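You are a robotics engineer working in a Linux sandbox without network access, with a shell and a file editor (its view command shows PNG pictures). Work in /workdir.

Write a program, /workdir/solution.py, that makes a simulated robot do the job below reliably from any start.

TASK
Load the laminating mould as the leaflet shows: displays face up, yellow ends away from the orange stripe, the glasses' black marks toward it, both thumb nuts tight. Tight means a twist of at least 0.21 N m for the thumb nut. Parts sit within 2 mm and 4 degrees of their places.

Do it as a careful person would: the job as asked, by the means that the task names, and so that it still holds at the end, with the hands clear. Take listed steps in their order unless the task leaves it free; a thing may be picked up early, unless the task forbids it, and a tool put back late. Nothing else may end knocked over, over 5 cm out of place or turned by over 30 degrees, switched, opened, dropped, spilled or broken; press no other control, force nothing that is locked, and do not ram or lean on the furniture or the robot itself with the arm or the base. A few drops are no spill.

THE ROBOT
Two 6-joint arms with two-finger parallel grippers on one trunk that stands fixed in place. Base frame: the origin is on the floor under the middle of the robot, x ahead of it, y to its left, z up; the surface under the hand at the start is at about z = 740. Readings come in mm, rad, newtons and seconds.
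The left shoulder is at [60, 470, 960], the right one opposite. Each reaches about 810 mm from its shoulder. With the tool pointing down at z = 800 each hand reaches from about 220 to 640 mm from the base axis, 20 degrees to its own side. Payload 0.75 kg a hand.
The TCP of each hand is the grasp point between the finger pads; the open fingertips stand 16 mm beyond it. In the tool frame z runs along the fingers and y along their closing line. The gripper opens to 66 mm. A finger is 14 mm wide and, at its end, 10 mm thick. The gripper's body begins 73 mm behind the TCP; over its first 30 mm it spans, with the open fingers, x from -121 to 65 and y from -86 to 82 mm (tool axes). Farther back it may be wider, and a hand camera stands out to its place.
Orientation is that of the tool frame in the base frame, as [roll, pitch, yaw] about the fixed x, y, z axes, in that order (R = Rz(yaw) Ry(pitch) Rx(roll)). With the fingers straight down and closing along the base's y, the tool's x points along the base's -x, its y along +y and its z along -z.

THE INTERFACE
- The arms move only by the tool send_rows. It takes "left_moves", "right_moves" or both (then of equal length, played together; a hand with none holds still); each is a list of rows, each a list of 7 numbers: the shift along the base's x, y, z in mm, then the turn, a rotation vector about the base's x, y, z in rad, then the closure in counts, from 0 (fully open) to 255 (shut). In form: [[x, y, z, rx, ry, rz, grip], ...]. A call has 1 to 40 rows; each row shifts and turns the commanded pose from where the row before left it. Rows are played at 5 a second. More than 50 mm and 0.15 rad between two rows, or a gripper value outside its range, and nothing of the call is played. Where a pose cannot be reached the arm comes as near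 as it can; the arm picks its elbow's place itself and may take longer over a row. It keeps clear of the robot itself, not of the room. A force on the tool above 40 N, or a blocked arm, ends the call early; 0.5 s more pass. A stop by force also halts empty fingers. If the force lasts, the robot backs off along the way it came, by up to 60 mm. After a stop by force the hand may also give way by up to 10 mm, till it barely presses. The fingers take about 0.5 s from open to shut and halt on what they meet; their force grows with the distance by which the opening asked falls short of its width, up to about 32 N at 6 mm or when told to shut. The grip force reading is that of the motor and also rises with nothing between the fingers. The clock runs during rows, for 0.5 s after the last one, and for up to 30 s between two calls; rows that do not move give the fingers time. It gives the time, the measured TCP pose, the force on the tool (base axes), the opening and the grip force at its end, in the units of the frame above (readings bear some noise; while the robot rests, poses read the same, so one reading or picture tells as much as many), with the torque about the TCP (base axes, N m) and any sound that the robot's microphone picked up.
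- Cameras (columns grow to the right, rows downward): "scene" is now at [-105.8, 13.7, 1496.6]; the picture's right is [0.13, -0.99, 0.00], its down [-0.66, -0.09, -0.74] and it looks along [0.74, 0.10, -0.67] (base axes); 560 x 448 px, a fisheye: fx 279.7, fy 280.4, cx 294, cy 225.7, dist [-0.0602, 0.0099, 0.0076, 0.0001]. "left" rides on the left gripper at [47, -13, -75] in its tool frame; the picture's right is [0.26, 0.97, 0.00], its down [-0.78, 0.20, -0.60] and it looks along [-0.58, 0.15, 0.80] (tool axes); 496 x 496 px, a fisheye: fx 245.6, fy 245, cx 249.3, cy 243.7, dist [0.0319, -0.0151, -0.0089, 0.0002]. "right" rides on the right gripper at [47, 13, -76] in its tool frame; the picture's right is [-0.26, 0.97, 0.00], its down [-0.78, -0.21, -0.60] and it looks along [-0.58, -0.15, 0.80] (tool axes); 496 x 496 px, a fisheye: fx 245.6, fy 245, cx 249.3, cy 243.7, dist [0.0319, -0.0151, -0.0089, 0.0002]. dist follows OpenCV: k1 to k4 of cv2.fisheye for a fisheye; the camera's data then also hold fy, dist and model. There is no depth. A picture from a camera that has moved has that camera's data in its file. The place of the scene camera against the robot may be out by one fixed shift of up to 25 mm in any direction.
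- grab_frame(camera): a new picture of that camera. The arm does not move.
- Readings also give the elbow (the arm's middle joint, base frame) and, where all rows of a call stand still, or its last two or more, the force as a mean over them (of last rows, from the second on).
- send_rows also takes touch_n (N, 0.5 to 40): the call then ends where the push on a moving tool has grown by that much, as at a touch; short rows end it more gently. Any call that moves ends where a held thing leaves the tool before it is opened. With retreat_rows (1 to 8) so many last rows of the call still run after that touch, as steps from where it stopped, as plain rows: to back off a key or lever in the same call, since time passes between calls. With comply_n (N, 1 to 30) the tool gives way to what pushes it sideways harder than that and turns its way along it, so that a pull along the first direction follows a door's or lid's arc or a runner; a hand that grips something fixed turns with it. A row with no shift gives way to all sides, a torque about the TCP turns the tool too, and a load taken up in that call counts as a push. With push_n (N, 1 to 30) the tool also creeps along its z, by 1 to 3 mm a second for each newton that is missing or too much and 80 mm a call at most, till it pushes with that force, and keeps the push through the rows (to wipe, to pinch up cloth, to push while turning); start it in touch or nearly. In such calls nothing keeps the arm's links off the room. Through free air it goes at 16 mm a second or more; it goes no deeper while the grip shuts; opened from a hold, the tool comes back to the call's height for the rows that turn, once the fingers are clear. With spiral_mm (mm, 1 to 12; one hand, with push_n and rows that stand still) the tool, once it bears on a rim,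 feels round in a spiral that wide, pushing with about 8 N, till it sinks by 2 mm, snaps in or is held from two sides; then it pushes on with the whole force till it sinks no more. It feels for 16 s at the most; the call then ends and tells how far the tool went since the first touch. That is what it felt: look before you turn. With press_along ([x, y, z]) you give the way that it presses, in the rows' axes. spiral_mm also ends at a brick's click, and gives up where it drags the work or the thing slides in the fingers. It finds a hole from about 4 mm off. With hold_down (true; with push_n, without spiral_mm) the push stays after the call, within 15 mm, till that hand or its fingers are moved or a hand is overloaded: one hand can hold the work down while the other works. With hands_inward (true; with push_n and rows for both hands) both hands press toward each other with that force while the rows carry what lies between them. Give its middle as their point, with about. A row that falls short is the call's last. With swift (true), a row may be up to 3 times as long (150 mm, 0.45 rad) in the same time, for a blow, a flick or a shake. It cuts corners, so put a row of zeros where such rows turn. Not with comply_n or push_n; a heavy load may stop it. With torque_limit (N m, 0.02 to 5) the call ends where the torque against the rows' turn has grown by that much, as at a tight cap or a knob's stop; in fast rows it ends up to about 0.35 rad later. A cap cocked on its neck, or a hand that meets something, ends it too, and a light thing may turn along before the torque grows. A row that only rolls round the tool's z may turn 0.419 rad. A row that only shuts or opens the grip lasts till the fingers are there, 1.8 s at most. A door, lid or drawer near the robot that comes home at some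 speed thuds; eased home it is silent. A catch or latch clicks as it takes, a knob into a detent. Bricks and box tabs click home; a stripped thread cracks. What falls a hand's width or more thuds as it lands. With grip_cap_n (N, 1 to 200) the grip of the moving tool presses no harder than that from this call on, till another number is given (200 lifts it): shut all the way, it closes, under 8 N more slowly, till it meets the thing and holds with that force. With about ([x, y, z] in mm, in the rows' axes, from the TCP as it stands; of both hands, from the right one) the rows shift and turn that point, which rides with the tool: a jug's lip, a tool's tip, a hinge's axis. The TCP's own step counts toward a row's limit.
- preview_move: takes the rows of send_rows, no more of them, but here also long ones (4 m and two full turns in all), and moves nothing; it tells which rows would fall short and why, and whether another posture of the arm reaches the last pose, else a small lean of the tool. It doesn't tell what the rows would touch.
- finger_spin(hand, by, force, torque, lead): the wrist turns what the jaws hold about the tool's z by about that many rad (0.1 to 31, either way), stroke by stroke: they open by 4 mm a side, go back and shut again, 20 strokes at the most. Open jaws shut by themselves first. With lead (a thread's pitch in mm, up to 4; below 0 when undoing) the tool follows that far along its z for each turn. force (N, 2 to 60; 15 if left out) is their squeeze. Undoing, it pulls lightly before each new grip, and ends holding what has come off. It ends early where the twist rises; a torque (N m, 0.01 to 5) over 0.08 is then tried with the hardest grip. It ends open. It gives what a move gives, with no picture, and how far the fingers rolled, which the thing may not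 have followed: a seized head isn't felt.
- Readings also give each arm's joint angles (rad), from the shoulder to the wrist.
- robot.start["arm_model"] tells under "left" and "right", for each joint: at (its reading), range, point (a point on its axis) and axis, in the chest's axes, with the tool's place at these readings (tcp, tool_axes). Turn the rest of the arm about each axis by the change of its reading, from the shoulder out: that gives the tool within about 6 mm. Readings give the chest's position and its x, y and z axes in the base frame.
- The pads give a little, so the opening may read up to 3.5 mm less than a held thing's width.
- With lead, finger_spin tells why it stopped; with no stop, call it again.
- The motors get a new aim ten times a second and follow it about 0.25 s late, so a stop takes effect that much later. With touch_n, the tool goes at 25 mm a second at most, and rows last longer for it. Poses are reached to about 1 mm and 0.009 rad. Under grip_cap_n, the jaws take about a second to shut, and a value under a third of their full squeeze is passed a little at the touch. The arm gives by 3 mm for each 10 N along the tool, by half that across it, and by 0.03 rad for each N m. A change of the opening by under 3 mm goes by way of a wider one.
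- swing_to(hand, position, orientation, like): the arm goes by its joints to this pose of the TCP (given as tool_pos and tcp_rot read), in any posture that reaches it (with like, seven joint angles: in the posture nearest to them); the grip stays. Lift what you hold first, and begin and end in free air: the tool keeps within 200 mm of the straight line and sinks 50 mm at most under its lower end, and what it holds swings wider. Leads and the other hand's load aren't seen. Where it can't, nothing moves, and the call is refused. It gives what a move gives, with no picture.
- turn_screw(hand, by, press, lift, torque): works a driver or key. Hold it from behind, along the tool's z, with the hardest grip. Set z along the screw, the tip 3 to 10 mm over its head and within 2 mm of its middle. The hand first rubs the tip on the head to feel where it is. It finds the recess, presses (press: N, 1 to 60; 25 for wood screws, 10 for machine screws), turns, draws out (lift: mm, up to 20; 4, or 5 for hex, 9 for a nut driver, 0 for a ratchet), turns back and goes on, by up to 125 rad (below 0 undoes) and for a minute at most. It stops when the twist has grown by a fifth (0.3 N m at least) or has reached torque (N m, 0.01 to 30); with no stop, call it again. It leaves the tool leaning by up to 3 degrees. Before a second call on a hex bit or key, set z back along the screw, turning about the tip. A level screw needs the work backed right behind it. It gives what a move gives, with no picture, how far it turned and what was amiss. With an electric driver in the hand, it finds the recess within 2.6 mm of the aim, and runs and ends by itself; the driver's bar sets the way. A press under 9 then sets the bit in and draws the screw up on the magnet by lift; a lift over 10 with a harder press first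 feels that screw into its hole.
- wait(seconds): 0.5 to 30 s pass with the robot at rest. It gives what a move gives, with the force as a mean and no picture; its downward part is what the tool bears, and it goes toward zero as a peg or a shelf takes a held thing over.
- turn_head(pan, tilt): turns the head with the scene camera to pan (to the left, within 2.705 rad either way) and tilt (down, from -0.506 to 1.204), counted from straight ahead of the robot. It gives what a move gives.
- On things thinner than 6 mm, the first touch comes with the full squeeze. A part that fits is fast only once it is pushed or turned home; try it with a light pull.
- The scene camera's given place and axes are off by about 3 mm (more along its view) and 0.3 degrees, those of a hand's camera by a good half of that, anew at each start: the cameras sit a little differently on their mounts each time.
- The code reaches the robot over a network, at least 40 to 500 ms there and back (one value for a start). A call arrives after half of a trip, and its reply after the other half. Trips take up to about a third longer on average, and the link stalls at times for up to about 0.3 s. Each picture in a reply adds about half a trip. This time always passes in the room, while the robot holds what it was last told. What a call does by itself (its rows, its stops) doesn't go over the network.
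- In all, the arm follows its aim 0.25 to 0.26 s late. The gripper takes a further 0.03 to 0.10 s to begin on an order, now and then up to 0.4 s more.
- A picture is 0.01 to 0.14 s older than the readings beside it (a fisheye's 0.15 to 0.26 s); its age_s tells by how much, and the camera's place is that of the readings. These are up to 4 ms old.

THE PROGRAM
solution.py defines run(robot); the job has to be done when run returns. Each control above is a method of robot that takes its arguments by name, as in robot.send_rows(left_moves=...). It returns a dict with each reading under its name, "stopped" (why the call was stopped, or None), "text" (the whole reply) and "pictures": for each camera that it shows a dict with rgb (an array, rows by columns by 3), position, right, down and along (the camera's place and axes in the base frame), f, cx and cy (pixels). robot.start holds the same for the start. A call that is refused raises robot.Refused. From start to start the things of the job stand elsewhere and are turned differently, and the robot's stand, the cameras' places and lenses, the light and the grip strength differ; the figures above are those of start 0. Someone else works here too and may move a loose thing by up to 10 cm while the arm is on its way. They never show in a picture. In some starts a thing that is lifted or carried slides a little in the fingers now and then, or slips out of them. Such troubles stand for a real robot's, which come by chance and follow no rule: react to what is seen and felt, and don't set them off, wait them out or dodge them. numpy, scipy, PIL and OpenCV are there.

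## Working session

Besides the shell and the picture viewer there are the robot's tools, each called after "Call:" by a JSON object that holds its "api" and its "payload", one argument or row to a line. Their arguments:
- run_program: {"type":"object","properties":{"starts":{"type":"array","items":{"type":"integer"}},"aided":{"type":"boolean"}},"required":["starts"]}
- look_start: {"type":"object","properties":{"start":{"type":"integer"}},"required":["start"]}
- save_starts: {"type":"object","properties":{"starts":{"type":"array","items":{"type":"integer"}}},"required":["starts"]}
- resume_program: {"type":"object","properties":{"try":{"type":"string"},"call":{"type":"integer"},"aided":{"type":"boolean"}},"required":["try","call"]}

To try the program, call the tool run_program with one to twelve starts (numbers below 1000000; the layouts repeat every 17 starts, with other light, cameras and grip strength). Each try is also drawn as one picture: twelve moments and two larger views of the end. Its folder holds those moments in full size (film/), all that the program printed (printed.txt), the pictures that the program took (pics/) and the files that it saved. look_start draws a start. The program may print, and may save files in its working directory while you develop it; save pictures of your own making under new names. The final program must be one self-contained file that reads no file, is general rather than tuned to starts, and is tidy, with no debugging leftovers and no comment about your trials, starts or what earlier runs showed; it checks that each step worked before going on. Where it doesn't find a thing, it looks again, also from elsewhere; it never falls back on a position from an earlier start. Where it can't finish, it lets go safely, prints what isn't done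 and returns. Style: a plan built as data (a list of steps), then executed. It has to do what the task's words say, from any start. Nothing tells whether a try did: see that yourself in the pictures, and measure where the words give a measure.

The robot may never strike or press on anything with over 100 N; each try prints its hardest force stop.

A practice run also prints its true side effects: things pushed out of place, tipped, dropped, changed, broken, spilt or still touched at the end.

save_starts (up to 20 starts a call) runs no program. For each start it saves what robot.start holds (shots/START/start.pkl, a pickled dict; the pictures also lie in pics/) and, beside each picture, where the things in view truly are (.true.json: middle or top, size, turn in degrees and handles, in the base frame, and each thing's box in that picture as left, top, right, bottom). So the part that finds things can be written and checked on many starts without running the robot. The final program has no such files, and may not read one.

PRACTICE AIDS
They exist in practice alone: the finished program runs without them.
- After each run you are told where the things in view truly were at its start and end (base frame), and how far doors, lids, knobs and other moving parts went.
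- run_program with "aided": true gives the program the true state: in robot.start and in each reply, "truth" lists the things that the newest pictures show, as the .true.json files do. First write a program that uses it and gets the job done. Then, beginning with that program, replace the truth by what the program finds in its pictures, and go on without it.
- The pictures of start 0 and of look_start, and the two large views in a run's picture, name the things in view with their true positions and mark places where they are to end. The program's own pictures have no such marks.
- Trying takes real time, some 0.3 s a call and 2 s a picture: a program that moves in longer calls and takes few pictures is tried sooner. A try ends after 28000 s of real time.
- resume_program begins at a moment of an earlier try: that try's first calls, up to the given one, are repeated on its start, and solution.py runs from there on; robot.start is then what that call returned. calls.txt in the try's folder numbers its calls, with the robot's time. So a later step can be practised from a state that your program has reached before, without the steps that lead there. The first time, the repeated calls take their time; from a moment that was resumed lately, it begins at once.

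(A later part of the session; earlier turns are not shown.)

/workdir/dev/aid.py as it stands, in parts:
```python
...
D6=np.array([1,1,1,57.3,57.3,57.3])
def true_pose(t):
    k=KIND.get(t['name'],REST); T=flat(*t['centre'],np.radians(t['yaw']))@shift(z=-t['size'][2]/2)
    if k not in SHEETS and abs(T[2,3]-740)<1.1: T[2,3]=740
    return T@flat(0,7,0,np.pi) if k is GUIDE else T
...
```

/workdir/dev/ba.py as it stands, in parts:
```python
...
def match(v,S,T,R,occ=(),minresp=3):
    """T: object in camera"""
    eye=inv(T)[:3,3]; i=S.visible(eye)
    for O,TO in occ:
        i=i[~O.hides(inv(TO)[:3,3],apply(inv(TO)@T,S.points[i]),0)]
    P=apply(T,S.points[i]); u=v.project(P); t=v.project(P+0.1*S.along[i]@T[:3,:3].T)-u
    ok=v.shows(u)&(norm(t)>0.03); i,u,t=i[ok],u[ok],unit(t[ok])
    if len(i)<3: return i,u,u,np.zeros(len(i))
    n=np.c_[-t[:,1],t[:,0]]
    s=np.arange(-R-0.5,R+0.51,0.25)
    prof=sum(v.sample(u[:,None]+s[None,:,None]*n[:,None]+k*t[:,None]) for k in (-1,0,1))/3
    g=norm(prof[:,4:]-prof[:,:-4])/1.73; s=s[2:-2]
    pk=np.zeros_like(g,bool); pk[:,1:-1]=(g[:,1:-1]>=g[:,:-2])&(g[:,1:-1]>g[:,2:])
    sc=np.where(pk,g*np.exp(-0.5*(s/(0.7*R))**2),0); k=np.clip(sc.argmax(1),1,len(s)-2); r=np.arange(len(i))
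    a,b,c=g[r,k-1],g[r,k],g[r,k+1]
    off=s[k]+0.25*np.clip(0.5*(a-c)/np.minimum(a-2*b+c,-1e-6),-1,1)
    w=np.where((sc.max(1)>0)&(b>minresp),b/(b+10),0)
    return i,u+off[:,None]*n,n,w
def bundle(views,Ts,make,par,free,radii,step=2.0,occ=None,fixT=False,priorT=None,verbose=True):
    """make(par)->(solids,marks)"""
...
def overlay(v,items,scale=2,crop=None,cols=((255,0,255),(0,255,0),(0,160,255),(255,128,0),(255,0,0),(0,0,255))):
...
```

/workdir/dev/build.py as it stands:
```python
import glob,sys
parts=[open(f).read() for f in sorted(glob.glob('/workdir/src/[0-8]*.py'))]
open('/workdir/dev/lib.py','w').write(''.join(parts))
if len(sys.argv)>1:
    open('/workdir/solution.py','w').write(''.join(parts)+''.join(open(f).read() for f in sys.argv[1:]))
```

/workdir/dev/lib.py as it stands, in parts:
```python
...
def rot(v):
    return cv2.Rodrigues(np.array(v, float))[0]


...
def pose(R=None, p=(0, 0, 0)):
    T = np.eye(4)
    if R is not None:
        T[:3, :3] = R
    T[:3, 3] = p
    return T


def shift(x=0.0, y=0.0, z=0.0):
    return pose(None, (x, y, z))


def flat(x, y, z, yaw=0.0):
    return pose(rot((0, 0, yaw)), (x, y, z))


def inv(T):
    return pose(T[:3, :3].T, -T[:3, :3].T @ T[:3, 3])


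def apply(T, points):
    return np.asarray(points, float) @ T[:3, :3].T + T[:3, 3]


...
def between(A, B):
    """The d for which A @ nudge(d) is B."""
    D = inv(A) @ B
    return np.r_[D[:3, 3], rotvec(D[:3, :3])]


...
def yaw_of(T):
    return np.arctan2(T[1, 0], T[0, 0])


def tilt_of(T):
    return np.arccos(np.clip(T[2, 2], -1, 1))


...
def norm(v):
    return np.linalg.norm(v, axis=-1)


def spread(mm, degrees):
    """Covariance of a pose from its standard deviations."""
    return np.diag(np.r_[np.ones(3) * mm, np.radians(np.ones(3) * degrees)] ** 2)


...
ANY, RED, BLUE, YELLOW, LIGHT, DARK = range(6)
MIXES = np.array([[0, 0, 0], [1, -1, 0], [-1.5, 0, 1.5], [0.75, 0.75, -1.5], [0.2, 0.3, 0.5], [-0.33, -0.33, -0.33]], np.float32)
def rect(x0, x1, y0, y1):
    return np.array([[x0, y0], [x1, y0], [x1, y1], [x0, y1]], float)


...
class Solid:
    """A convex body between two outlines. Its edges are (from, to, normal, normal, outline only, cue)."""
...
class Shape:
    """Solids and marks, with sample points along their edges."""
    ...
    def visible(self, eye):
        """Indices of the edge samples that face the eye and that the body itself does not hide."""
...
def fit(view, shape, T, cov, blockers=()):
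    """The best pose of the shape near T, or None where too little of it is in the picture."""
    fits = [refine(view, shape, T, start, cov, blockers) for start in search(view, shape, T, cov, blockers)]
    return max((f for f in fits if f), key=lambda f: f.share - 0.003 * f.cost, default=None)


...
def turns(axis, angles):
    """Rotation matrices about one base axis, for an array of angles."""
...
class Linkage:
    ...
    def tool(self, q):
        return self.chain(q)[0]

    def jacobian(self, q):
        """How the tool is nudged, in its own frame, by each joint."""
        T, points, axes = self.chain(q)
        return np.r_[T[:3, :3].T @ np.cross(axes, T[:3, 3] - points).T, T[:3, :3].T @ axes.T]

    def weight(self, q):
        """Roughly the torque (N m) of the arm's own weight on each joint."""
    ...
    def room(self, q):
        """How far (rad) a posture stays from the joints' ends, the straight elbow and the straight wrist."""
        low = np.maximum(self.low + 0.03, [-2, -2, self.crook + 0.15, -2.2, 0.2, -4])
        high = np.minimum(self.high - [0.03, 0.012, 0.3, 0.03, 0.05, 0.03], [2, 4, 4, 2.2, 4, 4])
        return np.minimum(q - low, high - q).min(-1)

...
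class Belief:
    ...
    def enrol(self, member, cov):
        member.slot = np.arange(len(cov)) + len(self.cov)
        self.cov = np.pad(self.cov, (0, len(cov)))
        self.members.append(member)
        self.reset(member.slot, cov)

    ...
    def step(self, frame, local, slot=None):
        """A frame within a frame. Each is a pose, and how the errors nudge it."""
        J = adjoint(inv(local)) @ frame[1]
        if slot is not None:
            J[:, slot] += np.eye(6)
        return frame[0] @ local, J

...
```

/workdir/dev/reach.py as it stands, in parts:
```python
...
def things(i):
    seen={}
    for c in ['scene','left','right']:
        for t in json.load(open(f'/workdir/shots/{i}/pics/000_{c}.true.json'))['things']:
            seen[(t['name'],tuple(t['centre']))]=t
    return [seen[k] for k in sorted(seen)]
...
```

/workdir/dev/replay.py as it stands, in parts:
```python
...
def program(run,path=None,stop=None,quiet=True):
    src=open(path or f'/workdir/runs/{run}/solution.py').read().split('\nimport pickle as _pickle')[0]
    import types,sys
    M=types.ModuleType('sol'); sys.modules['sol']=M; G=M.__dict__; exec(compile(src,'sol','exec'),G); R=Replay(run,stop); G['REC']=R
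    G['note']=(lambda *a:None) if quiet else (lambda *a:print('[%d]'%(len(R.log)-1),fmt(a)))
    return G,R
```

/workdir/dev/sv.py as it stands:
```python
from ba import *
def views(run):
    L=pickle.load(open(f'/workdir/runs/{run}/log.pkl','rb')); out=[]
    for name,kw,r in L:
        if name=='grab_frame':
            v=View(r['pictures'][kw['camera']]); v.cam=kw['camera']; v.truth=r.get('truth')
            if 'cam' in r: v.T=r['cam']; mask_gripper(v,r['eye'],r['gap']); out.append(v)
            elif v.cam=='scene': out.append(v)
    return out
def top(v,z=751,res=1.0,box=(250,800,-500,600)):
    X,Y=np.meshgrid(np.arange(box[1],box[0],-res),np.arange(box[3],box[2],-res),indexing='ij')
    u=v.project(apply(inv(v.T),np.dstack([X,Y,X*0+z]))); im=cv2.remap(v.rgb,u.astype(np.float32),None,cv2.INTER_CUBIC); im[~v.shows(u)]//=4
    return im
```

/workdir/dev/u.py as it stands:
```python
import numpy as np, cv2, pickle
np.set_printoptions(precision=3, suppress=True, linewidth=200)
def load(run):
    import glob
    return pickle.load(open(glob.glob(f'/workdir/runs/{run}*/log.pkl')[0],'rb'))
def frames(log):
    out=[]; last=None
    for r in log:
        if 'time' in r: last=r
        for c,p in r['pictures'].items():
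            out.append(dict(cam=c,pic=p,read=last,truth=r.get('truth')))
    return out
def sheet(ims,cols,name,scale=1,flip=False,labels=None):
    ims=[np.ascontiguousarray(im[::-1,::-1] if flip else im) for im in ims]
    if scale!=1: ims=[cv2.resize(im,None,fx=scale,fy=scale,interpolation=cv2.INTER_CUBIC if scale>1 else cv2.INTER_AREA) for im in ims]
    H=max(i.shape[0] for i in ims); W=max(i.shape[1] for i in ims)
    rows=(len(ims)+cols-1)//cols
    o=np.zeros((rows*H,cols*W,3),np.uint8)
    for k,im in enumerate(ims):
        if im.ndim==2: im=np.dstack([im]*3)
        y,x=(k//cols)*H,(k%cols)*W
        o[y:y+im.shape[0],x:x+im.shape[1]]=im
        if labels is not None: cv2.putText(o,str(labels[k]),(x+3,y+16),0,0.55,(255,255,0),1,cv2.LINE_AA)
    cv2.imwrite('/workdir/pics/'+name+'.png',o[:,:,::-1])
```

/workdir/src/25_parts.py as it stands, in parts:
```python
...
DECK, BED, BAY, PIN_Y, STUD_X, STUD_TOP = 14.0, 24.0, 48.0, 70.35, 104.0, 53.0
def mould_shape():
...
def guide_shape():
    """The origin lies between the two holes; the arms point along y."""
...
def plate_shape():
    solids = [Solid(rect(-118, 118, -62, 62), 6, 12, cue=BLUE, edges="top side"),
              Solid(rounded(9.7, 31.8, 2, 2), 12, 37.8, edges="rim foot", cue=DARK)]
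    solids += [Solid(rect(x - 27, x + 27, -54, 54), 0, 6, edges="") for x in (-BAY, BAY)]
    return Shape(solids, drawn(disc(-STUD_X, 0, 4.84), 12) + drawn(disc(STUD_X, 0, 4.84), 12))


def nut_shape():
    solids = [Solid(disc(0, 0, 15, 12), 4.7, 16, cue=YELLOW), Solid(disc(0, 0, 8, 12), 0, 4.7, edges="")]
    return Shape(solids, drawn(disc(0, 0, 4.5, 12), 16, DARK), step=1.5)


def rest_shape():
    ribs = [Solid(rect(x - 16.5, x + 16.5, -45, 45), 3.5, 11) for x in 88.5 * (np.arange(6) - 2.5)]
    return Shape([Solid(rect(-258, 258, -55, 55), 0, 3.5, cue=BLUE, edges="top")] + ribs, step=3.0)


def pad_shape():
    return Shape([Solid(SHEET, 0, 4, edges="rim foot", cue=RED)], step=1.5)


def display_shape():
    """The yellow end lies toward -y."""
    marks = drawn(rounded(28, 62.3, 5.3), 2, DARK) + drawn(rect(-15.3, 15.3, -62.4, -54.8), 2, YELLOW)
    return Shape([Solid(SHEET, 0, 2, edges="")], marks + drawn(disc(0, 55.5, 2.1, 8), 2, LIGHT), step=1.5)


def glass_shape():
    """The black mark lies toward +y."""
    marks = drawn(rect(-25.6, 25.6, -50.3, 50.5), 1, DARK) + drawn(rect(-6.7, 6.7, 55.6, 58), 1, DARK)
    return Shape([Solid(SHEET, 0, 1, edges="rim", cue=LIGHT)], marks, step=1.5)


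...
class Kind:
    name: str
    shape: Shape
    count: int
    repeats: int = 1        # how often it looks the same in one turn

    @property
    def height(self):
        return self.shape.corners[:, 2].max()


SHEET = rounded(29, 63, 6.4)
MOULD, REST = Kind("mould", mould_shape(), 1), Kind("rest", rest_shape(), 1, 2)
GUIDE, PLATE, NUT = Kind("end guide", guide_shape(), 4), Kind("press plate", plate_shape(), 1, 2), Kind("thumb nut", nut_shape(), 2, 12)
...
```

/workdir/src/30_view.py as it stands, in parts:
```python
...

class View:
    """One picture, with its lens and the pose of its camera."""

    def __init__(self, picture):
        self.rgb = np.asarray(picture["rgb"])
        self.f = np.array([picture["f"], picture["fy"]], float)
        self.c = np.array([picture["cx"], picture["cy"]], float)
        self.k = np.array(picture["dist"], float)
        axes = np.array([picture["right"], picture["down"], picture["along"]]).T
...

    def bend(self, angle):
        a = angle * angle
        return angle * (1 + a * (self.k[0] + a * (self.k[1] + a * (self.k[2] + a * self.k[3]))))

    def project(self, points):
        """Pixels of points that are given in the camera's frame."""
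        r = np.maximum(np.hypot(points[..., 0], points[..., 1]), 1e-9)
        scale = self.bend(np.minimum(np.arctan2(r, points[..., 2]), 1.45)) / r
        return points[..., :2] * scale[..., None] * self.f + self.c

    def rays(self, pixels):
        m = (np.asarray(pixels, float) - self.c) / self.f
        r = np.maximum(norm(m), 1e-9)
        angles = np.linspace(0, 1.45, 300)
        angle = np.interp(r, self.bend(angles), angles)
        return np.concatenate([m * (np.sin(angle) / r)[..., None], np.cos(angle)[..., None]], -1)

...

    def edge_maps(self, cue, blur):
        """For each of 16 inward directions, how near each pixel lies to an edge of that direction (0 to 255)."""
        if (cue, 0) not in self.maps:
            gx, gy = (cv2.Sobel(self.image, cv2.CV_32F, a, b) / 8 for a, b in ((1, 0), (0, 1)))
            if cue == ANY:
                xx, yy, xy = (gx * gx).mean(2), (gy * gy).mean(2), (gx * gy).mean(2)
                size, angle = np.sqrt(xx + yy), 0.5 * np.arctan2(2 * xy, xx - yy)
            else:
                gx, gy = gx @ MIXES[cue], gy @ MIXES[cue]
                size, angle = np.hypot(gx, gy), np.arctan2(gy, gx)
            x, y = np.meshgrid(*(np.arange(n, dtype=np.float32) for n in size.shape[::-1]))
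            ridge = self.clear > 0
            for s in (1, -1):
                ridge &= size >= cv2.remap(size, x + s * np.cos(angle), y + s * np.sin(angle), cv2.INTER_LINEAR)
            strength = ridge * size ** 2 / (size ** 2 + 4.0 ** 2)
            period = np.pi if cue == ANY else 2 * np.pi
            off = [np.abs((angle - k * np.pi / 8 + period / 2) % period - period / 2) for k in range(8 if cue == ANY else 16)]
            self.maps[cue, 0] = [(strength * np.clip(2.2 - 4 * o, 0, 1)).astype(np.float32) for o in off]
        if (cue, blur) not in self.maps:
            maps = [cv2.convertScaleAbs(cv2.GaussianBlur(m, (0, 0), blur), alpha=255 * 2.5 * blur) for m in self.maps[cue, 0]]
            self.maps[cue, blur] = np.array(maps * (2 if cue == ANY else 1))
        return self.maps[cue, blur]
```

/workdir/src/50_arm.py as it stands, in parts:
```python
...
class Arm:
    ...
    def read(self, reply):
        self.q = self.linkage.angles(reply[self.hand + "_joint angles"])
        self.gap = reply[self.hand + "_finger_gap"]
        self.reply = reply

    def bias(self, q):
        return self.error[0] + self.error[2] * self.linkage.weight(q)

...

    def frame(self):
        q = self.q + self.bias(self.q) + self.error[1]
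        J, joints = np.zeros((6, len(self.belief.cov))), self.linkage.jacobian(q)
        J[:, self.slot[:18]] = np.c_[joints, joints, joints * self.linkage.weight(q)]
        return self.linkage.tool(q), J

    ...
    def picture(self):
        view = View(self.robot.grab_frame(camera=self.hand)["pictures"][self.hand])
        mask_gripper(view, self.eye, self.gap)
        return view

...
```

View /workdir/pics/a.png

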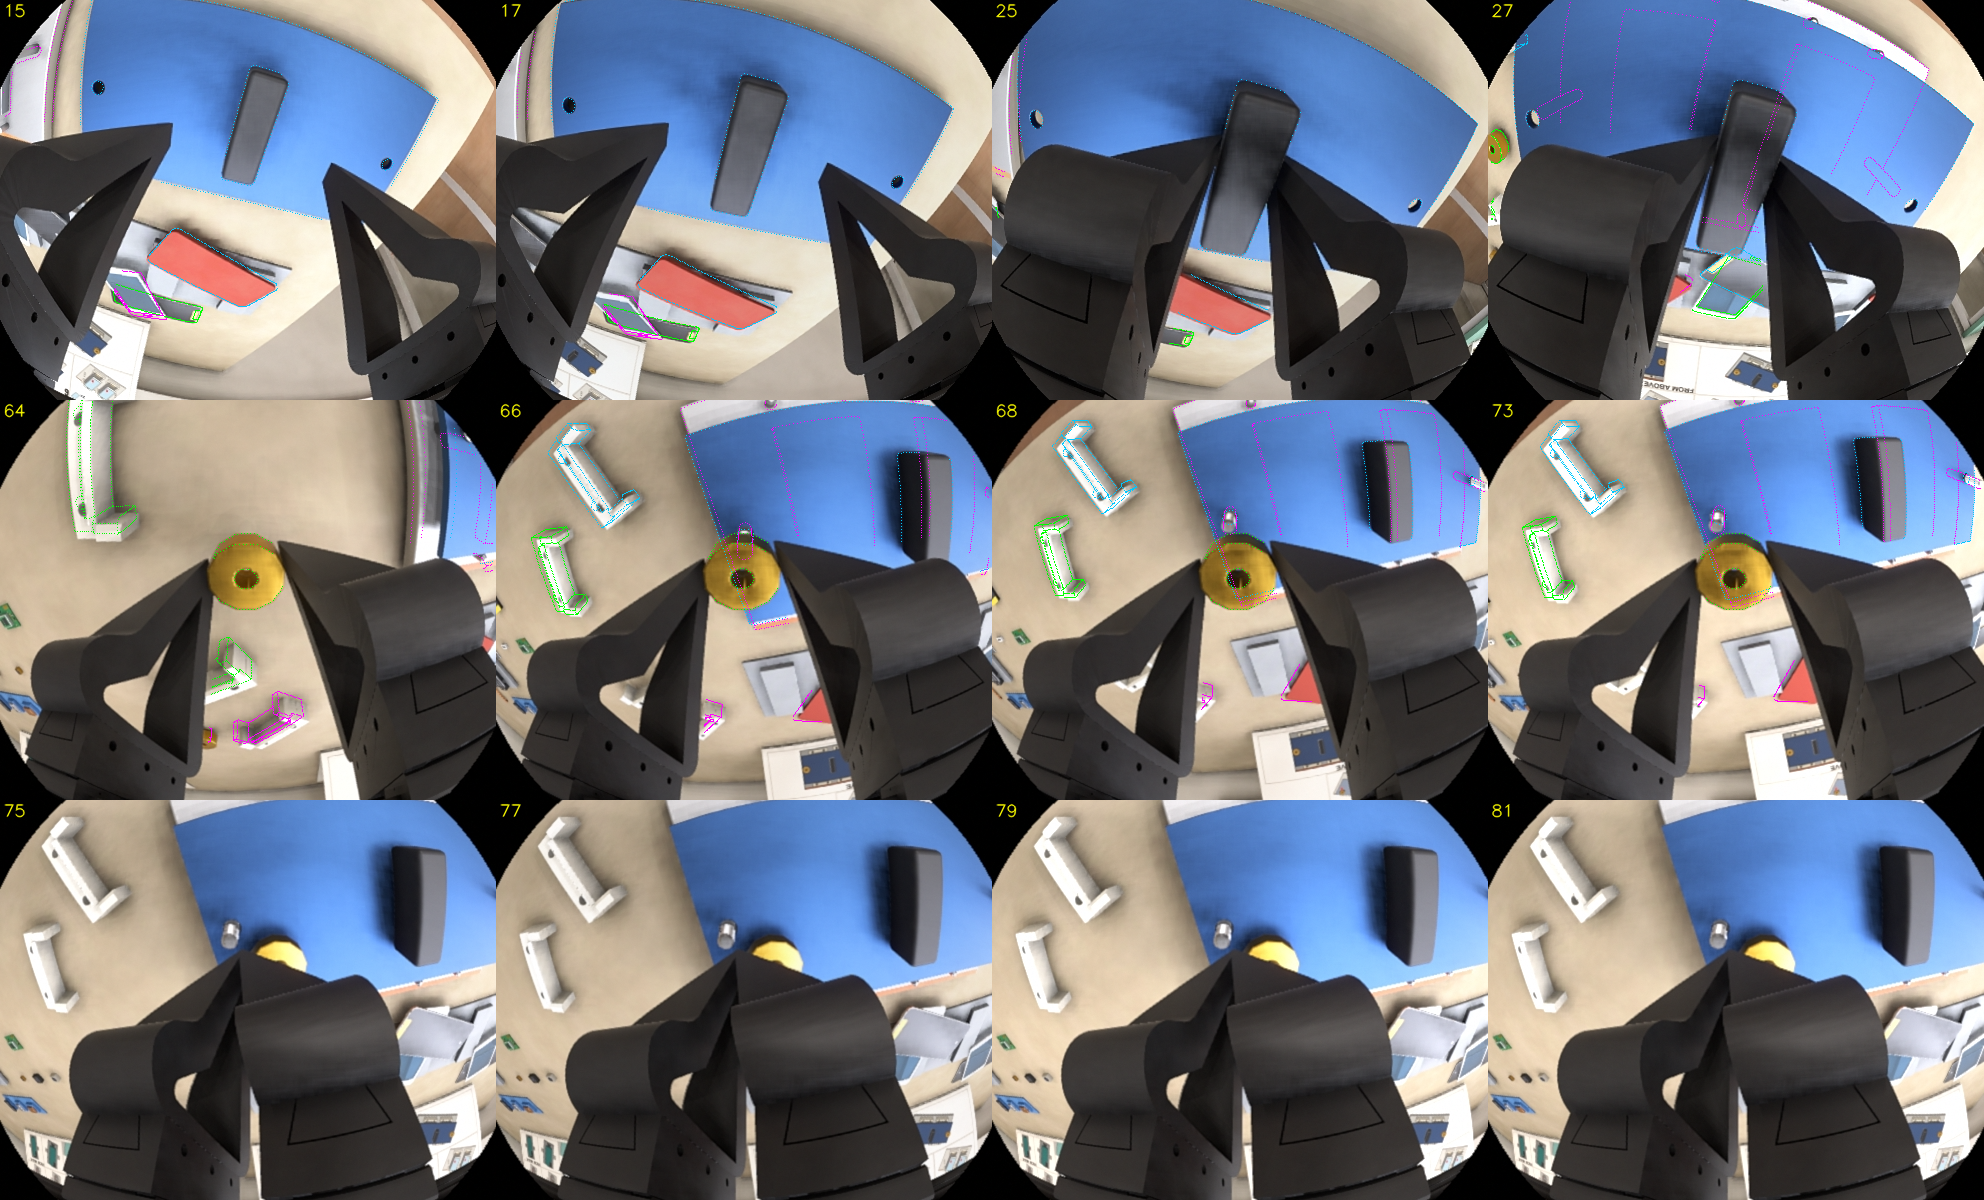

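```bash
cd /workdir/dev && cat > t17.py <<'E'
from replay import *
import sys
np.set_printoptions(precision=3,suppress=True,linewidth=200)
G,R=program(sys.argv[1]); A=G['Arm']; f0=A.follow
def follow(s,path,pace,free=True):
    q0=s.q.copy(); r=f0(s,path,pace,free); want=np.atleast_2d(path)[-1]
    if int(sys.argv[2])<=len(R.log)-1<=int(sys.argv[3]): print(len(R.log)-1,r,'want',want,'got',s.q,'room',s.linkage.room(want).round(3),[l for l in s.reply['text'].split('\n') if ':' not in l[:22] or 'reach' in l or 'stop' in l])
    return r
A.follow=follow
try: G['run'](R)
except End: pass
print(G['Linkage'](R.start['arm_model']['right'],np.array([0,0,960])).__dict__)
E
python t17.py 010_start1 63 73; grep -A8 "hold 0.50 45" ../runs/010_start14/notes.txt | cut -c1-150;  grep -E "^\[(111|113)\]" ../runs/010_start14/notes.txt | cut -c1-150
```

```text
63 True want [-0.817  0.886  1.093 -0.014  1.167 -0.808] got [-0.817  0.888  1.096 -0.014  1.166 -0.808] room 0.324 ["right joints allow a turn about the tool's z of: [2.269, -3.84]"]
65 True want [-0.999  1.264  0.207 -0.023  1.711 -1.068] got [-1.     1.196  0.34  -0.023  1.635 -1.065] room -0.138 ["right joints allow a turn about the tool's z of: [1.92, -4.014]"]
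67 True want [-0.997  1.283  0.198 -0.026  1.703 -1.061] got [-0.995  1.19   0.264 -0.026  1.676 -1.061] room -0.147 ["right joints allow a turn about the tool's z of: [1.92, -4.014]"]
69 True want [-0.997  1.283  0.198 -0.026  1.703 -1.062] got [-0.997  1.197  0.229 -0.026  1.696 -1.061] room -0.148 ["right joints allow a turn about the tool's z of: [1.92, -4.014]"]
70 True want [-0.997  1.283  0.198 -0.026  1.703 -1.062] got [-0.997  1.215  0.218 -0.026  1.693 -1.061] room -0.148 ["right joints allow a turn about the tool's z of: [1.92, -4.014]"]
71 True want [-0.997  1.283  0.198 -0.026  1.703 -1.062] got [-0.995  1.215  0.218 -0.026  1.691 -1.061] room -0.148 ["right joints allow a turn about the tool's z of: [1.92, -4.014]"]
72 True want [-0.997  1.297  0.198 -0.027  1.69  -1.061] got [-0.995  1.22   0.213 -0.026  1.681 -1.061] room -0.148 ["right joints allow a turn about the tool's z of: [1.92, -4.014]"]
{'used': [0, 1, 3, 4, 5, 6], 'low': array([-3.054, -1.815,  0.035, -3.054, -1.833, -3.054]), 'high': array([3.054, 1.222, 3.107, 3.054, 2.199, 3.054]), 'shoulder': array([  60., -470.,  960.]), 'upper': np.float64(305.87379750478794), 'fore': np.float64(300.05094567423043), 'hand': np.float64(199.7445618784151), 'signs': array([-1.,  1.,  1., -1.,  1., -1.]), 'crook': np.float64(0.1957033716455887)}
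[100] hold 0.50 45 -0.22 -0.48
[102]   fit right glass share 0.93 sup 652 cost 9.91 [-7.81  2.58  2.63 -0.22  0.13  9.56]
[102]    true glass [642.0, -418.0, 741.0] -145.00 0 [740.0, 741.0] est [ 638.92 -420.19  740.59] -145.61 0.06
[104]   fit right glass share 0.84 sup 915 cost 4.35 [-0.62  0.17  1.38 -0.21  0.13 -0.16]
[104]    true glass [642.0, -418.0, 741.0] -145.00 0 [740.0, 741.0] est [ 639.19 -420.23  740.64] -145.71 0.10
[107] settled 0.54
[108] down [-0.13  1.21  0.29 -0.34 -0.04  0.04] [-9.4, -1.5, 4.2]
[109] closed 57.60 8.30 [ 0.29  3.43  0.99 -0.59 -0.31 -0.01]
[110] lifted 57.30 7.30
[111]   fit right glass share 0.81 sup 872 cost 53.10 [-3.97  3.98 -8.9  10.43  0.73 -0.69]
[111]    true glass [655.0, -415.0, 752.0] -159.00 11 [740.0, 764.0] est [ 646.13 -415.16  760.05] -158.39 0.82
[111] inhand [ 3.36 -0.33  1.28 -0.31 -0.51 -0.29]
[113]   fit right glass share 0.81 sup 859 cost 33.90 [-3.86  3.65 -7.35  8.17  0.53 -0.52]
[113]    true glass [640.0, -421.0, 751.0] -155.00 9 [740.0, 762.0] est [ 631.22 -421.09  757.79] -154.92 0.61
[113] slid [0. 0. 0. 0. 0. 0.]
```

```bash
cd /workdir
python - <<'E'
s=open('/workdir/src/30_view.py').read()
a=s.index('class View:'); b=s.index('    def bend(')
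e=s.index('    def edge_maps(')
maps=s[e:]
new='''class Image:
    """Colours, and where they show the table and not the robot."""

    def __init__(self, rgb, clear):
        self.rgb, self.clear = rgb, clear

    @property
    @functools.lru_cache(6)
    def smooth(self):
        return cv2.GaussianBlur(self.rgb.astype(np.float32), (0, 0), 0.6)

    def sample(self, pixels):
        grid = pixels.reshape(len(pixels), -1, 2).astype(np.float32)
        return cv2.remap(self.smooth, grid, None, cv2.INTER_LINEAR).reshape(pixels.shape[:-1] + (3,))

    def shows(self, pixels):
        h, w = self.clear.shape
        ij = np.rint(pixels).astype(int)
        return self.clear[np.clip(ij[..., 1], 0, h - 1), np.clip(ij[..., 0], 0, w - 1)] > 0

    @functools.lru_cache(16)
    def ridges(self, cue):
        """The pixels that lie on edges, with their strength and their inward direction."""
        gx, gy = (cv2.Sobel(self.smooth, cv2.CV_32F, a, b) / 8 for a, b in ((1, 0), (0, 1)))
        if cue == ANY:
            xx, yy, xy = ((a * b) @ np.full(3, 1 / 3, np.float32) for a, b in ((gx, gx), (gy, gy), (gx, gy)))
            size, angle = np.sqrt(xx + yy), 0.5 * np.arctan2(2 * xy, xx - yy)
        else:
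            gx, gy = gx @ MIXES[cue], gy @ MIXES[cue]
            size, angle = np.hypot(gx, gy), np.arctan2(gy, gx)
        x, y = np.meshgrid(*(np.arange(n, dtype=np.float32) for n in size.shape[::-1]))
        ridge = (self.clear > 0) & (size > 1.2)
        for s in (1, -1):
            ridge &= size >= cv2.remap(size, x + s * np.cos(angle), y + s * np.sin(angle), cv2.INTER_LINEAR)
        return np.nonzero(ridge), size[ridge] ** 2 / (size[ridge] ** 2 + 4.0 ** 2), angle[ridge]

    @functools.lru_cache(10)
    def edge_maps(self, cue, blur):
        """For each of 16 inward directions, how near each pixel lies to an edge of that direction (0 to 255)."""
        where, strength, angle = self.ridges(cue)
        count = 8 if cue == ANY else 16
        maps, layer = [], np.zeros(self.clear.shape, np.float32)
        for k in range(count):
            off = np.abs((angle * 8 / np.pi - k + count / 2) % count - count / 2)
            layer[where] = strength * np.clip(2.2 - 1.57 * off, 0, 1)
            maps.append(cv2.convertScaleAbs(cv2.GaussianBlur(layer, (0, 0), blur), alpha=255 * 2.5 * blur))
        return np.array(maps * (16 // count))


class View(Image):
    """One picture, with its lens. T is the camera's pose as read; camera() gives it as believed."""

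    def __init__(self, picture, camera=None):
        rgb = np.asarray(picture["rgb"])
        super().__init__(rgb, np.zeros(rgb.shape[:2], np.uint8))
        self.camera = camera
        self.f = np.array([picture["f"], picture["fy"]], float)
        self.c = np.array([picture["cx"], picture["cy"]], float)
        self.k = np.array(picture["dist"], float)
        axes = np.array([picture["right"], picture["down"], picture["along"]]).T
        self.T = pose(Rotation.from_matrix(axes).as_matrix(), picture["position"])
        lit = cv2.convexHull(cv2.findNonZero(cv2.medianBlur((rgb.max(2) > 40).astype(np.uint8), 5)))
        cv2.circle(self.clear, tuple(int(v) for v in self.c), int(norm(lit[:, 0] - self.c).max()) - 4, 1, -1)
        self.clear[:3] = self.clear[-3:] = self.clear[:, :3] = self.clear[:, -3:] = 0

'''
mid=s[b:s.index('    def rays(')]
s=s[:a]+new+mid+'''    def locate(self, points):
        """Pixels of points that are given in the base frame."""
        return self.project(apply(inv(self.camera()[0]), points))

    def from_above(self, low, high, z, cell):
        """The level z between two corners as seen from above: columns run along x, rows along y."""
        x, y = np.meshgrid(np.arange(low[0], high[0], cell), np.arange(low[1], high[1], cell))
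        pixels = self.locate(np.dstack([x, y, np.full_like(x, z)]))
        clear = cv2.erode(self.shows(pixels).astype(np.uint8), np.ones((3, 3), np.uint8))
        return Image(cv2.remap(self.rgb, pixels.astype(np.float32), None, cv2.INTER_LINEAR), clear)
'''
open('/workdir/src/30_view.py','w').write(s)

s=open('/workdir/src/50_arm.py').read()
a=s.index('    def frame(self):'); b=s.index('    @property')
s=s[:a]+'''    def frame(self, earlier=None):
        """The tool's frame now, or in an earlier posture."""
        q, play = (self.q, 1) if earlier is None or earlier is self.q else (earlier, 0)
        q = q + self.bias(q) + play * self.error[1]
        J, joints = np.zeros((6, len(self.belief.cov))), self.linkage.jacobian(q)
        J[:, self.slot[:18]] = np.c_[joints, play * joints, joints * self.linkage.weight(q)]
        return self.linkage.tool(q), J

    def camera(self, earlier=None):
        return self.belief.step(self.frame(earlier), self.eye, self.slot[18:])

'''+s[b:]
s=s.replace('''        view = View(self.robot.grab_frame(camera=self.hand)["pictures"][self.hand])
''','''        view = View(self.robot.grab_frame(camera=self.hand)["pictures"][self.hand], functools.partial(self.camera, self.q))
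''')
s+='''

class Head:
    """The scene camera, whose place is out by one shift."""

    def __init__(self, robot, belief):
        self.robot, self.belief, self.error = robot, belief, np.zeros(6)
        belief.enrol(self, spread(13, 0.3))

    def correct(self, d):
        self.error += d

    def camera(self, T):
        J = np.zeros((6, len(self.belief.cov)))
        J[:, self.slot] = np.eye(6)
        J[:3, self.slot[:3]] = T[:3, :3].T
        return shift(*self.error[:3]) @ T @ pose(rot(self.error[3:])), J

    def picture(self, pan, tilt):
        self.robot.turn_head(pan=pan, tilt=tilt)
        self.robot.wait(seconds=0.5)
        view = View(self.robot.grab_frame(camera="scene")["pictures"]["scene"])
        view.camera = functools.partial(self.camera, view.T)
        return view
'''
open('/workdir/src/50_arm.py','w').write(s)

s=open('/workdir/src/25_parts.py').read()
s=s.replace('''    count: int
    repeats: int = 1        # how often it looks the same in one turn
''','''    count: int
    level: float            # the height of the edges by which it is found
    repeats: int = 1        # how often it looks the same in one turn
''')
s=s[:s.index('MOULD, REST = ')]+'''MOULD, REST = Kind("mould", mould_shape(), 1, DECK), Kind("sheet rest", rest_shape(), 1, 7.0, 2)
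GUIDE, PLATE = Kind("end guide", guide_shape(), 4, 18.6), Kind("press plate", plate_shape(), 1, 12.0, 2)
NUT, PAD = Kind("thumb nut", nut_shape(), 2, 16.0, 12), Kind("pad", pad_shape(), 2, 4.0, 2)
DISPLAY, GLASS = Kind("display", display_shape(), 2, 2.0), Kind("glass", glass_shape(), 2, 1.0)
SHEETS = (PAD, DISPLAY, GLASS)
'''
open('/workdir/src/25_parts.py','w').write(s)
E
cat > src/37_find.py <<'E'

# ---------------------------------------------------------------- finding shapes anywhere on the table

@functools.cache
def stencil(kind):
    """Samples of the edges that a thing shows from above: places, inward directions and cues."""
    shape = kind.shape
    i = shape.visible(np.array([0, 0, 1e4]))
    i = i[(np.abs(shape.points[i, 2] - kind.level) < 4.5) & (np.abs(shape.along[i, 2]) < 0.1)]
    run = np.cumsum(shape.length[i])
    i = i[np.searchsorted(run, (np.arange(90) + 0.5) * run[-1] / 90)]
    return shape.points[i, :2], np.arctan2(-shape.outward[i, 1], -shape.outward[i, 0]), shape.cue[i]


def candidates(view, kind, low, high, floor, cell, count):
    """The poses between two corners, standing at the height floor, at which a thing may lie in the picture."""
    points, inward, cues = stencil(kind)
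    rim = int(norm(points).max() / cell) + 2
    plan = view.from_above(low - rim * cell, high + rim * cell, floor + kind.level, cell)
    height, width = np.array(plan.clear.shape) - 2 * rim
    best, yaws = np.zeros((height, width), np.uint16), np.zeros((height, width))
    for yaw in np.arange(0, 2 * np.pi / kind.repeats, min(2.4 / rim, 0.17)):
        total = np.zeros_like(best)
        cells = np.rint(points @ turns(2, yaw)[:2, :2].T / cell).astype(int) + rim
        for (x, y), k, cue in zip(cells, np.rint((inward + yaw) * 8 / np.pi).astype(int) % 16, cues):
            total += plan.edge_maps(cue, 1.3)[k, y:y + height, x:x + width]
        yaws[total > best] = yaw
        np.maximum(best, total, out=best)
    rows, columns = np.nonzero((best == cv2.dilate(best, np.ones((7, 7), np.uint8))) & (best > 0.15 * 255 * len(points)))
    found = [(best[r, c] / 255 / len(points), flat(*(low + cell * np.array([c, r])), floor, yaws[r, c])) for r, c in zip(rows, columns)]
    return sorted(found, key=lambda f: -f[0])[:count]
E
python dev/build.py; cd dev; cat > t18.py <<'E'
from ba import *; from reach import things; import json,time
exec(open('aid.py').read())
for i in range(17):
    v=View(pickle.load(open(f'../shots/{i}/start.pkl','rb'))['pictures']['scene']); v.camera=lambda:(v.T,None); out=[]
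    for k,nm in ((MOULD,'laminating mould'),(PLATE,'press plate')):
        t0=time.time(); c=candidates(v,k,np.array([200.,-500]),np.array([700.,600]),740,3.5,3); W=true_pose([t for t in things(i) if t['name']==nm][0])
        for s,T in c:
            f=fit(v,k.shape,inv(v.T)@T,spread([6,6,1],[.2,.2,3])); d=between(W,v.T@f.T)*D6 if f else np.zeros(6)
            out.append('%.2f/%.2f(%d,%d)'%(s,f.share if f else 0,norm(d[:2]),d[5]))
        out.append('%.1fs |'%(time.time()-t0))
    print(i,*out)
E
python t18.py
```

```text
0 0.67/0.63(11,0) 0.48/0.33(279,158) 0.47/0.42(60,0) 0.3s | 0.75/0.89(11,0) 0.43/0.42(284,21) 0.38/0.38(284,21) 0.2s |
1 0.69/0.65(11,0) 0.48/0.44(49,0) 0.47/0.32(269,7) 0.3s | 0.79/0.87(11,179) 0.47/0.44(277,172) 0.44/0.44(58,179) 0.2s |
2 0.60/0.65(20,0) 0.53/0.37(302,0) 0.47/0.29(298,-179) 0.3s | 0.79/0.90(19,179) 0.50/0.90(19,179) 0.43/0.42(323,179) 0.1s |
3 0.63/0.65(4,0) 0.47/0.33(277,9) 0.47/0.33(286,-170) 0.3s | 0.75/0.85(2,179) 0.43/0.44(275,169) 0.37/0.35(393,163) 0.2s |
4 0.59/0.61(3,0) 0.47/0.38(311,-6) 0.47/0.30(306,172) 0.3s | 0.73/0.89(7,-179) 0.42/0.42(297,-172) 0.41/0.48(224,-178) 0.2s |
5 0.69/0.69(18,0) 0.48/0.34(290,-174) 0.45/0.31(285,5) 0.3s | 0.78/0.90(20,-179) 0.49/0.48(266,174) 0.44/0.38(266,174) 0.1s |
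6 0.68/0.61(8,0) 0.46/0.33(294,-179) 0.45/0.33(287,1) 0.3s | 0.79/0.89(3,179) 0.49/0.89(3,179) 0.48/0.40(293,178) 0.2s |
7 0.67/0.61(13,0) 0.46/0.30(47,-179) 0.46/0.31(273,-173) 0.3s | 0.80/0.87(14,179) 0.48/0.44(275,173) 0.43/0.42(96,179) 0.1s |
8 0.66/0.64(13,0) 0.47/0.29(327,171) 0.46/0.32(331,-9) 0.3s | 0.78/0.87(18,0) 0.50/0.53(34,0) 0.44/0.42(299,8) 0.1s |
9 0.67/0.57(8,-179) 0.47/0.28(306,-171) 0.46/0.35(300,8) 0.3s | 0.80/0.90(12,179) 0.48/0.47(60,179) 0.44/0.46(280,170) 0.2s |
10 0.64/0.49(7,-179) 0.46/0.29(278,176) 0.46/0.32(276,-3) 0.3s | 0.79/0.87(9,0) 0.47/0.46(56,0) 0.45/0.42(268,3) 0.1s |
11 0.63/0.61(1,0) 0.46/0.29(275,-178) 0.46/0.32(269,2) 0.3s | 0.74/0.82(10,-179) 0.43/0.40(251,177) 0.41/0.46(87,88) 0.2s |
12 0.61/0.55(15,-179) 0.50/0.33(284,166) 0.49/0.36(296,-13) 0.3s | 0.76/0.89(10,179) 0.45/0.38(306,-166) 0.38/0.37(300,-166) 0.2s |
13 0.69/0.62(1,0) 0.47/0.25(306,-174) 0.46/0.30(304,4) 0.3s | 0.77/0.90(4,-179) 0.51/0.46(302,174) 0.51/0.89(4,-179) 0.2s |
14 0.62/0.53(10,-179) 0.45/0.31(270,1) 0.45/0.27(269,-179) 0.3s | 0.78/0.86(8,-179) 0.43/0.42(52,-179) 0.42/0.42(284,179) 0.1s |
15 0.65/0.65(2,0) 0.51/0.34(302,-178) 0.47/0.32(303,0) 0.3s | 0.74/0.86(3,-179) 0.46/0.49(297,178) 0.40/0.44(254,-176) 0.1s |
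16 0.70/0.66(4,0) 0.45/0.32(48,-179) 0.45/0.30(295,17) 0.3s | 0.81/0.88(3,0) 0.51/0.45(297,-17) 0.44/0.42(244,-107) 0.2s |
```

```bash
cd /workdir/dev && python - <<'E'
s=open('ba.py').read().replace("v.sample(u[:,None]+s[None,:,None]*n[:,None]+k*t[:,None])","v.sample(u[:,None]+s[None,:,None]*n[:,None]+k*t[:,None])")
open('ba.py','w').write(s)
E
cat > t19.py <<'E'
from sv import *
def make(p):
    lo=rect(-p['W'],p['W'],0,3); hi=rect(-p['W'],p['W'],p['D'],p['D']+3)
    return [Solid(lo,0,p['H'],hi,cue=LIGHT)],[]
ims=[]
for run,x,y in (('007_start1',735,170),('007_start5',738,-3)):
    V=views(run); W=flat(x,y,740,-np.pi/2); par=dict(W=212,D=155,H=265)
    S=Shape(*make(par),step=5)
    for v in V[:1]:
        f=fit(v,S,inv(v.T)@W,spread([12,12,8],[.5,.5,2])); Ts,par=bundle([v],[f.T],make,par,['D','H'],[6,4,3,2],step=4); print(f.share,(v.T@Ts[0])[:3,3],np.degrees(tilt_of(v.T@Ts[0])))
        ims.append(overlay(v,[(Shape(*make(par),step=5),Ts[0])],2)[100:700,200:1100])
    for v in V[1:]:
        f=fit(v,S,inv(v.T)@W,spread([12,12,1],[.2,.2,2]))
        if f and f.support>200: print('  %.2f %d'%(f.share,f.support),(v.T@f.T)[:3,3].round(1),np.degrees(yaw_of(v.T@f.T)).round(1))
sheet(ims,2,'a')
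E
python t19.py
```

```text
{'D': '155.00(0.71)', 'H': '265.00(0.71)'}
[0]
0.4896846844595684 [716.286 175.387 726.599] 0.2774078252735356
  0.63 223 [729.8 168.9 739.7] -90.1
  0.98 448 [724.  176.5 740. ] -90.0
  0.99 226 [725.5 181.9 739.9] -89.9
  0.98 208 [727.4 183.1 740. ] -89.7
  0.70 303 [738.1 164.7 740. ] -89.1
  0.84 303 [728.5 182.5 739.4] -90.0
  0.66 206 [727.7 184.1 740.4] -90.2
  0.88 333 [723.4 178.6 739.9] -90.1
  0.97 344 [723.  177.  738.6] -90.3
  0.78 422 [725.  178.1 740.6] -90.2
{'D': '155.00(0.71)', 'H': '265.00(0.71)'}
[0]
0.5465362282189847 [728.593  -6.864 722.992] 0.31117013429710555
  0.71 364 [731.8 -19.8 739.9] -90.1
  0.98 425 [728.5 -19.3 740.2] -90.1
  0.98 347 [728.1 -17.3 738.7] -89.8
  0.69 331 [728.1 -16.  740. ] -90.1
  0.91 274 [727.8 -18.5 740. ] -89.7
  0.75 423 [720.2 -19.  739.6] -90.6
  0.98 367 [720.5 -21.7 738.5] -90.6
  0.97 329 [719.5 -25.3 739.8] -90.5
  0.77 395 [721.9 -20.5 739.8] -90.7
  0.82 245 [722.8 -21.8 739.7] -90.8
```

View /workdir/pics/a.png

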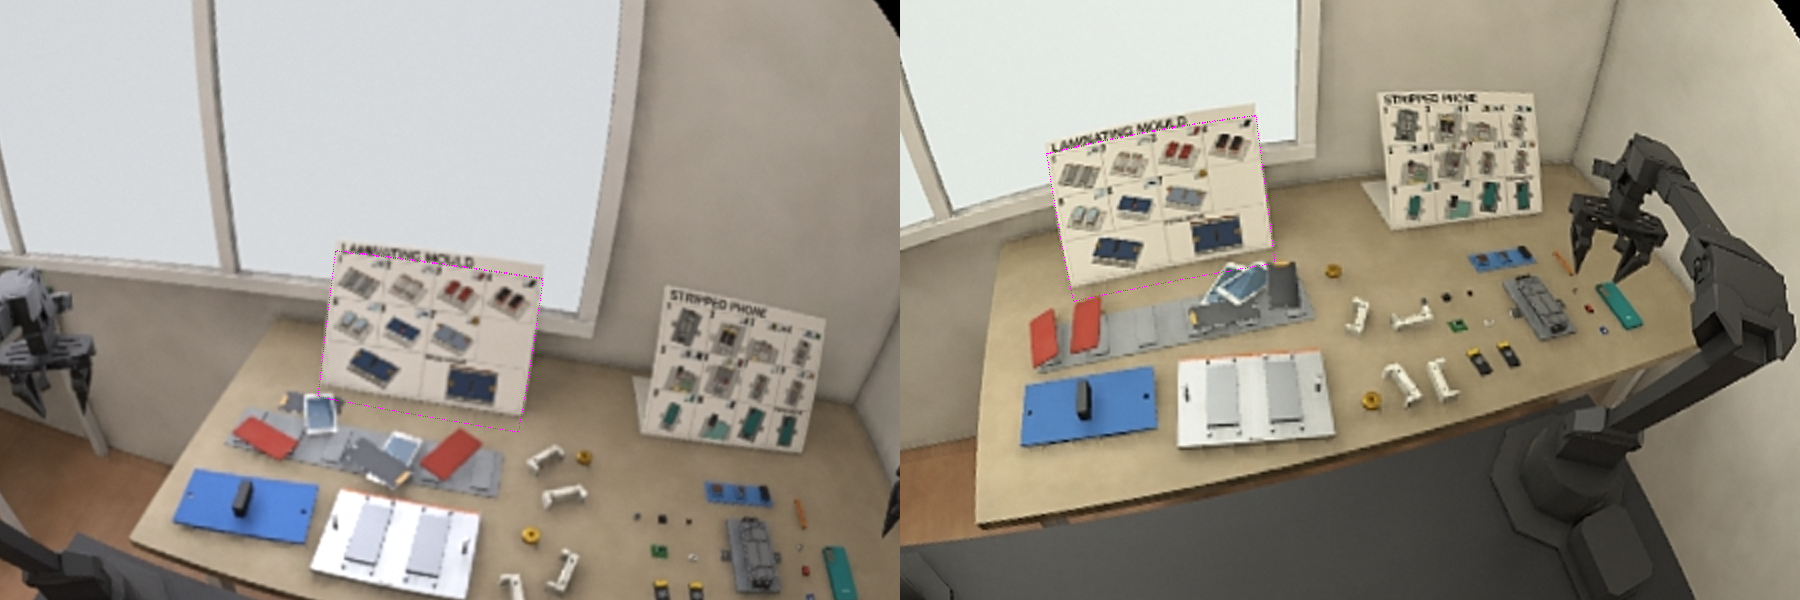

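```bash
cd /workdir/dev && cat > t19.py <<'E'
from sv import *
def make(p):
    lo=rect(p['x']-p['W'],p['x']+p['W'],p['y'],p['y']+2); hi=lo+[0,p['D']]
    return [Solid(lo,p['z'],p['H'],hi,cue=LIGHT)],[]
ims=[]
for run,x,y,mc in (('007_start1',722,178,(376,135,-90)),('007_start5',722,-20,(374,-105,-99))):
    V=views(run); W=flat(x,y,740,-np.pi/2); par=dict(W=212,D=155,H=285,x=0,y=0,z=15)
    v=V[0]; M=flat(mc[0],mc[1],740,np.radians(mc[2])); f=fit(v,MOULD.shape,inv(v.T)@M,spread([12,12,8],[.3,.3,.5])); v.T=M@inv(f.T)
    Ts,par=bundle(V,[inv(v.T)@W for v in V],make,par,list(par),[8,6,4,3,3],step=4,fixT=True)
    ims.append(overlay(V[0],[(Shape(*make(par),step=5),Ts[0])],2)[100:700,200:1100])
sheet(ims,2,'a')
E
python t19.py
```

```text
{'W': '211.37(0.05)', 'D': '165.16(0.43)', 'H': '279.10(0.62)', 'x': '1.45(0.04)', 'y': '0.89(0.07)', 'z': '3.89(0.12)'}
[0.   1.04 0.13 0.72 1.22 1.23 0.34 0.37 1.15 0.   0.77 0.72 1.54 0.   0.45 0.42 0.28]
{'W': '211.65(0.05)', 'D': '147.24(0.43)', 'H': '288.97(0.64)', 'x': '1.54(0.04)', 'y': '4.89(0.08)', 'z': '1.86(0.14)'}
[0.   1.06 0.78 0.64 0.71 0.   0.45 0.54 1.33 1.75 0.7  0.46 0.65 0.   0.8  1.68 1.94]
```

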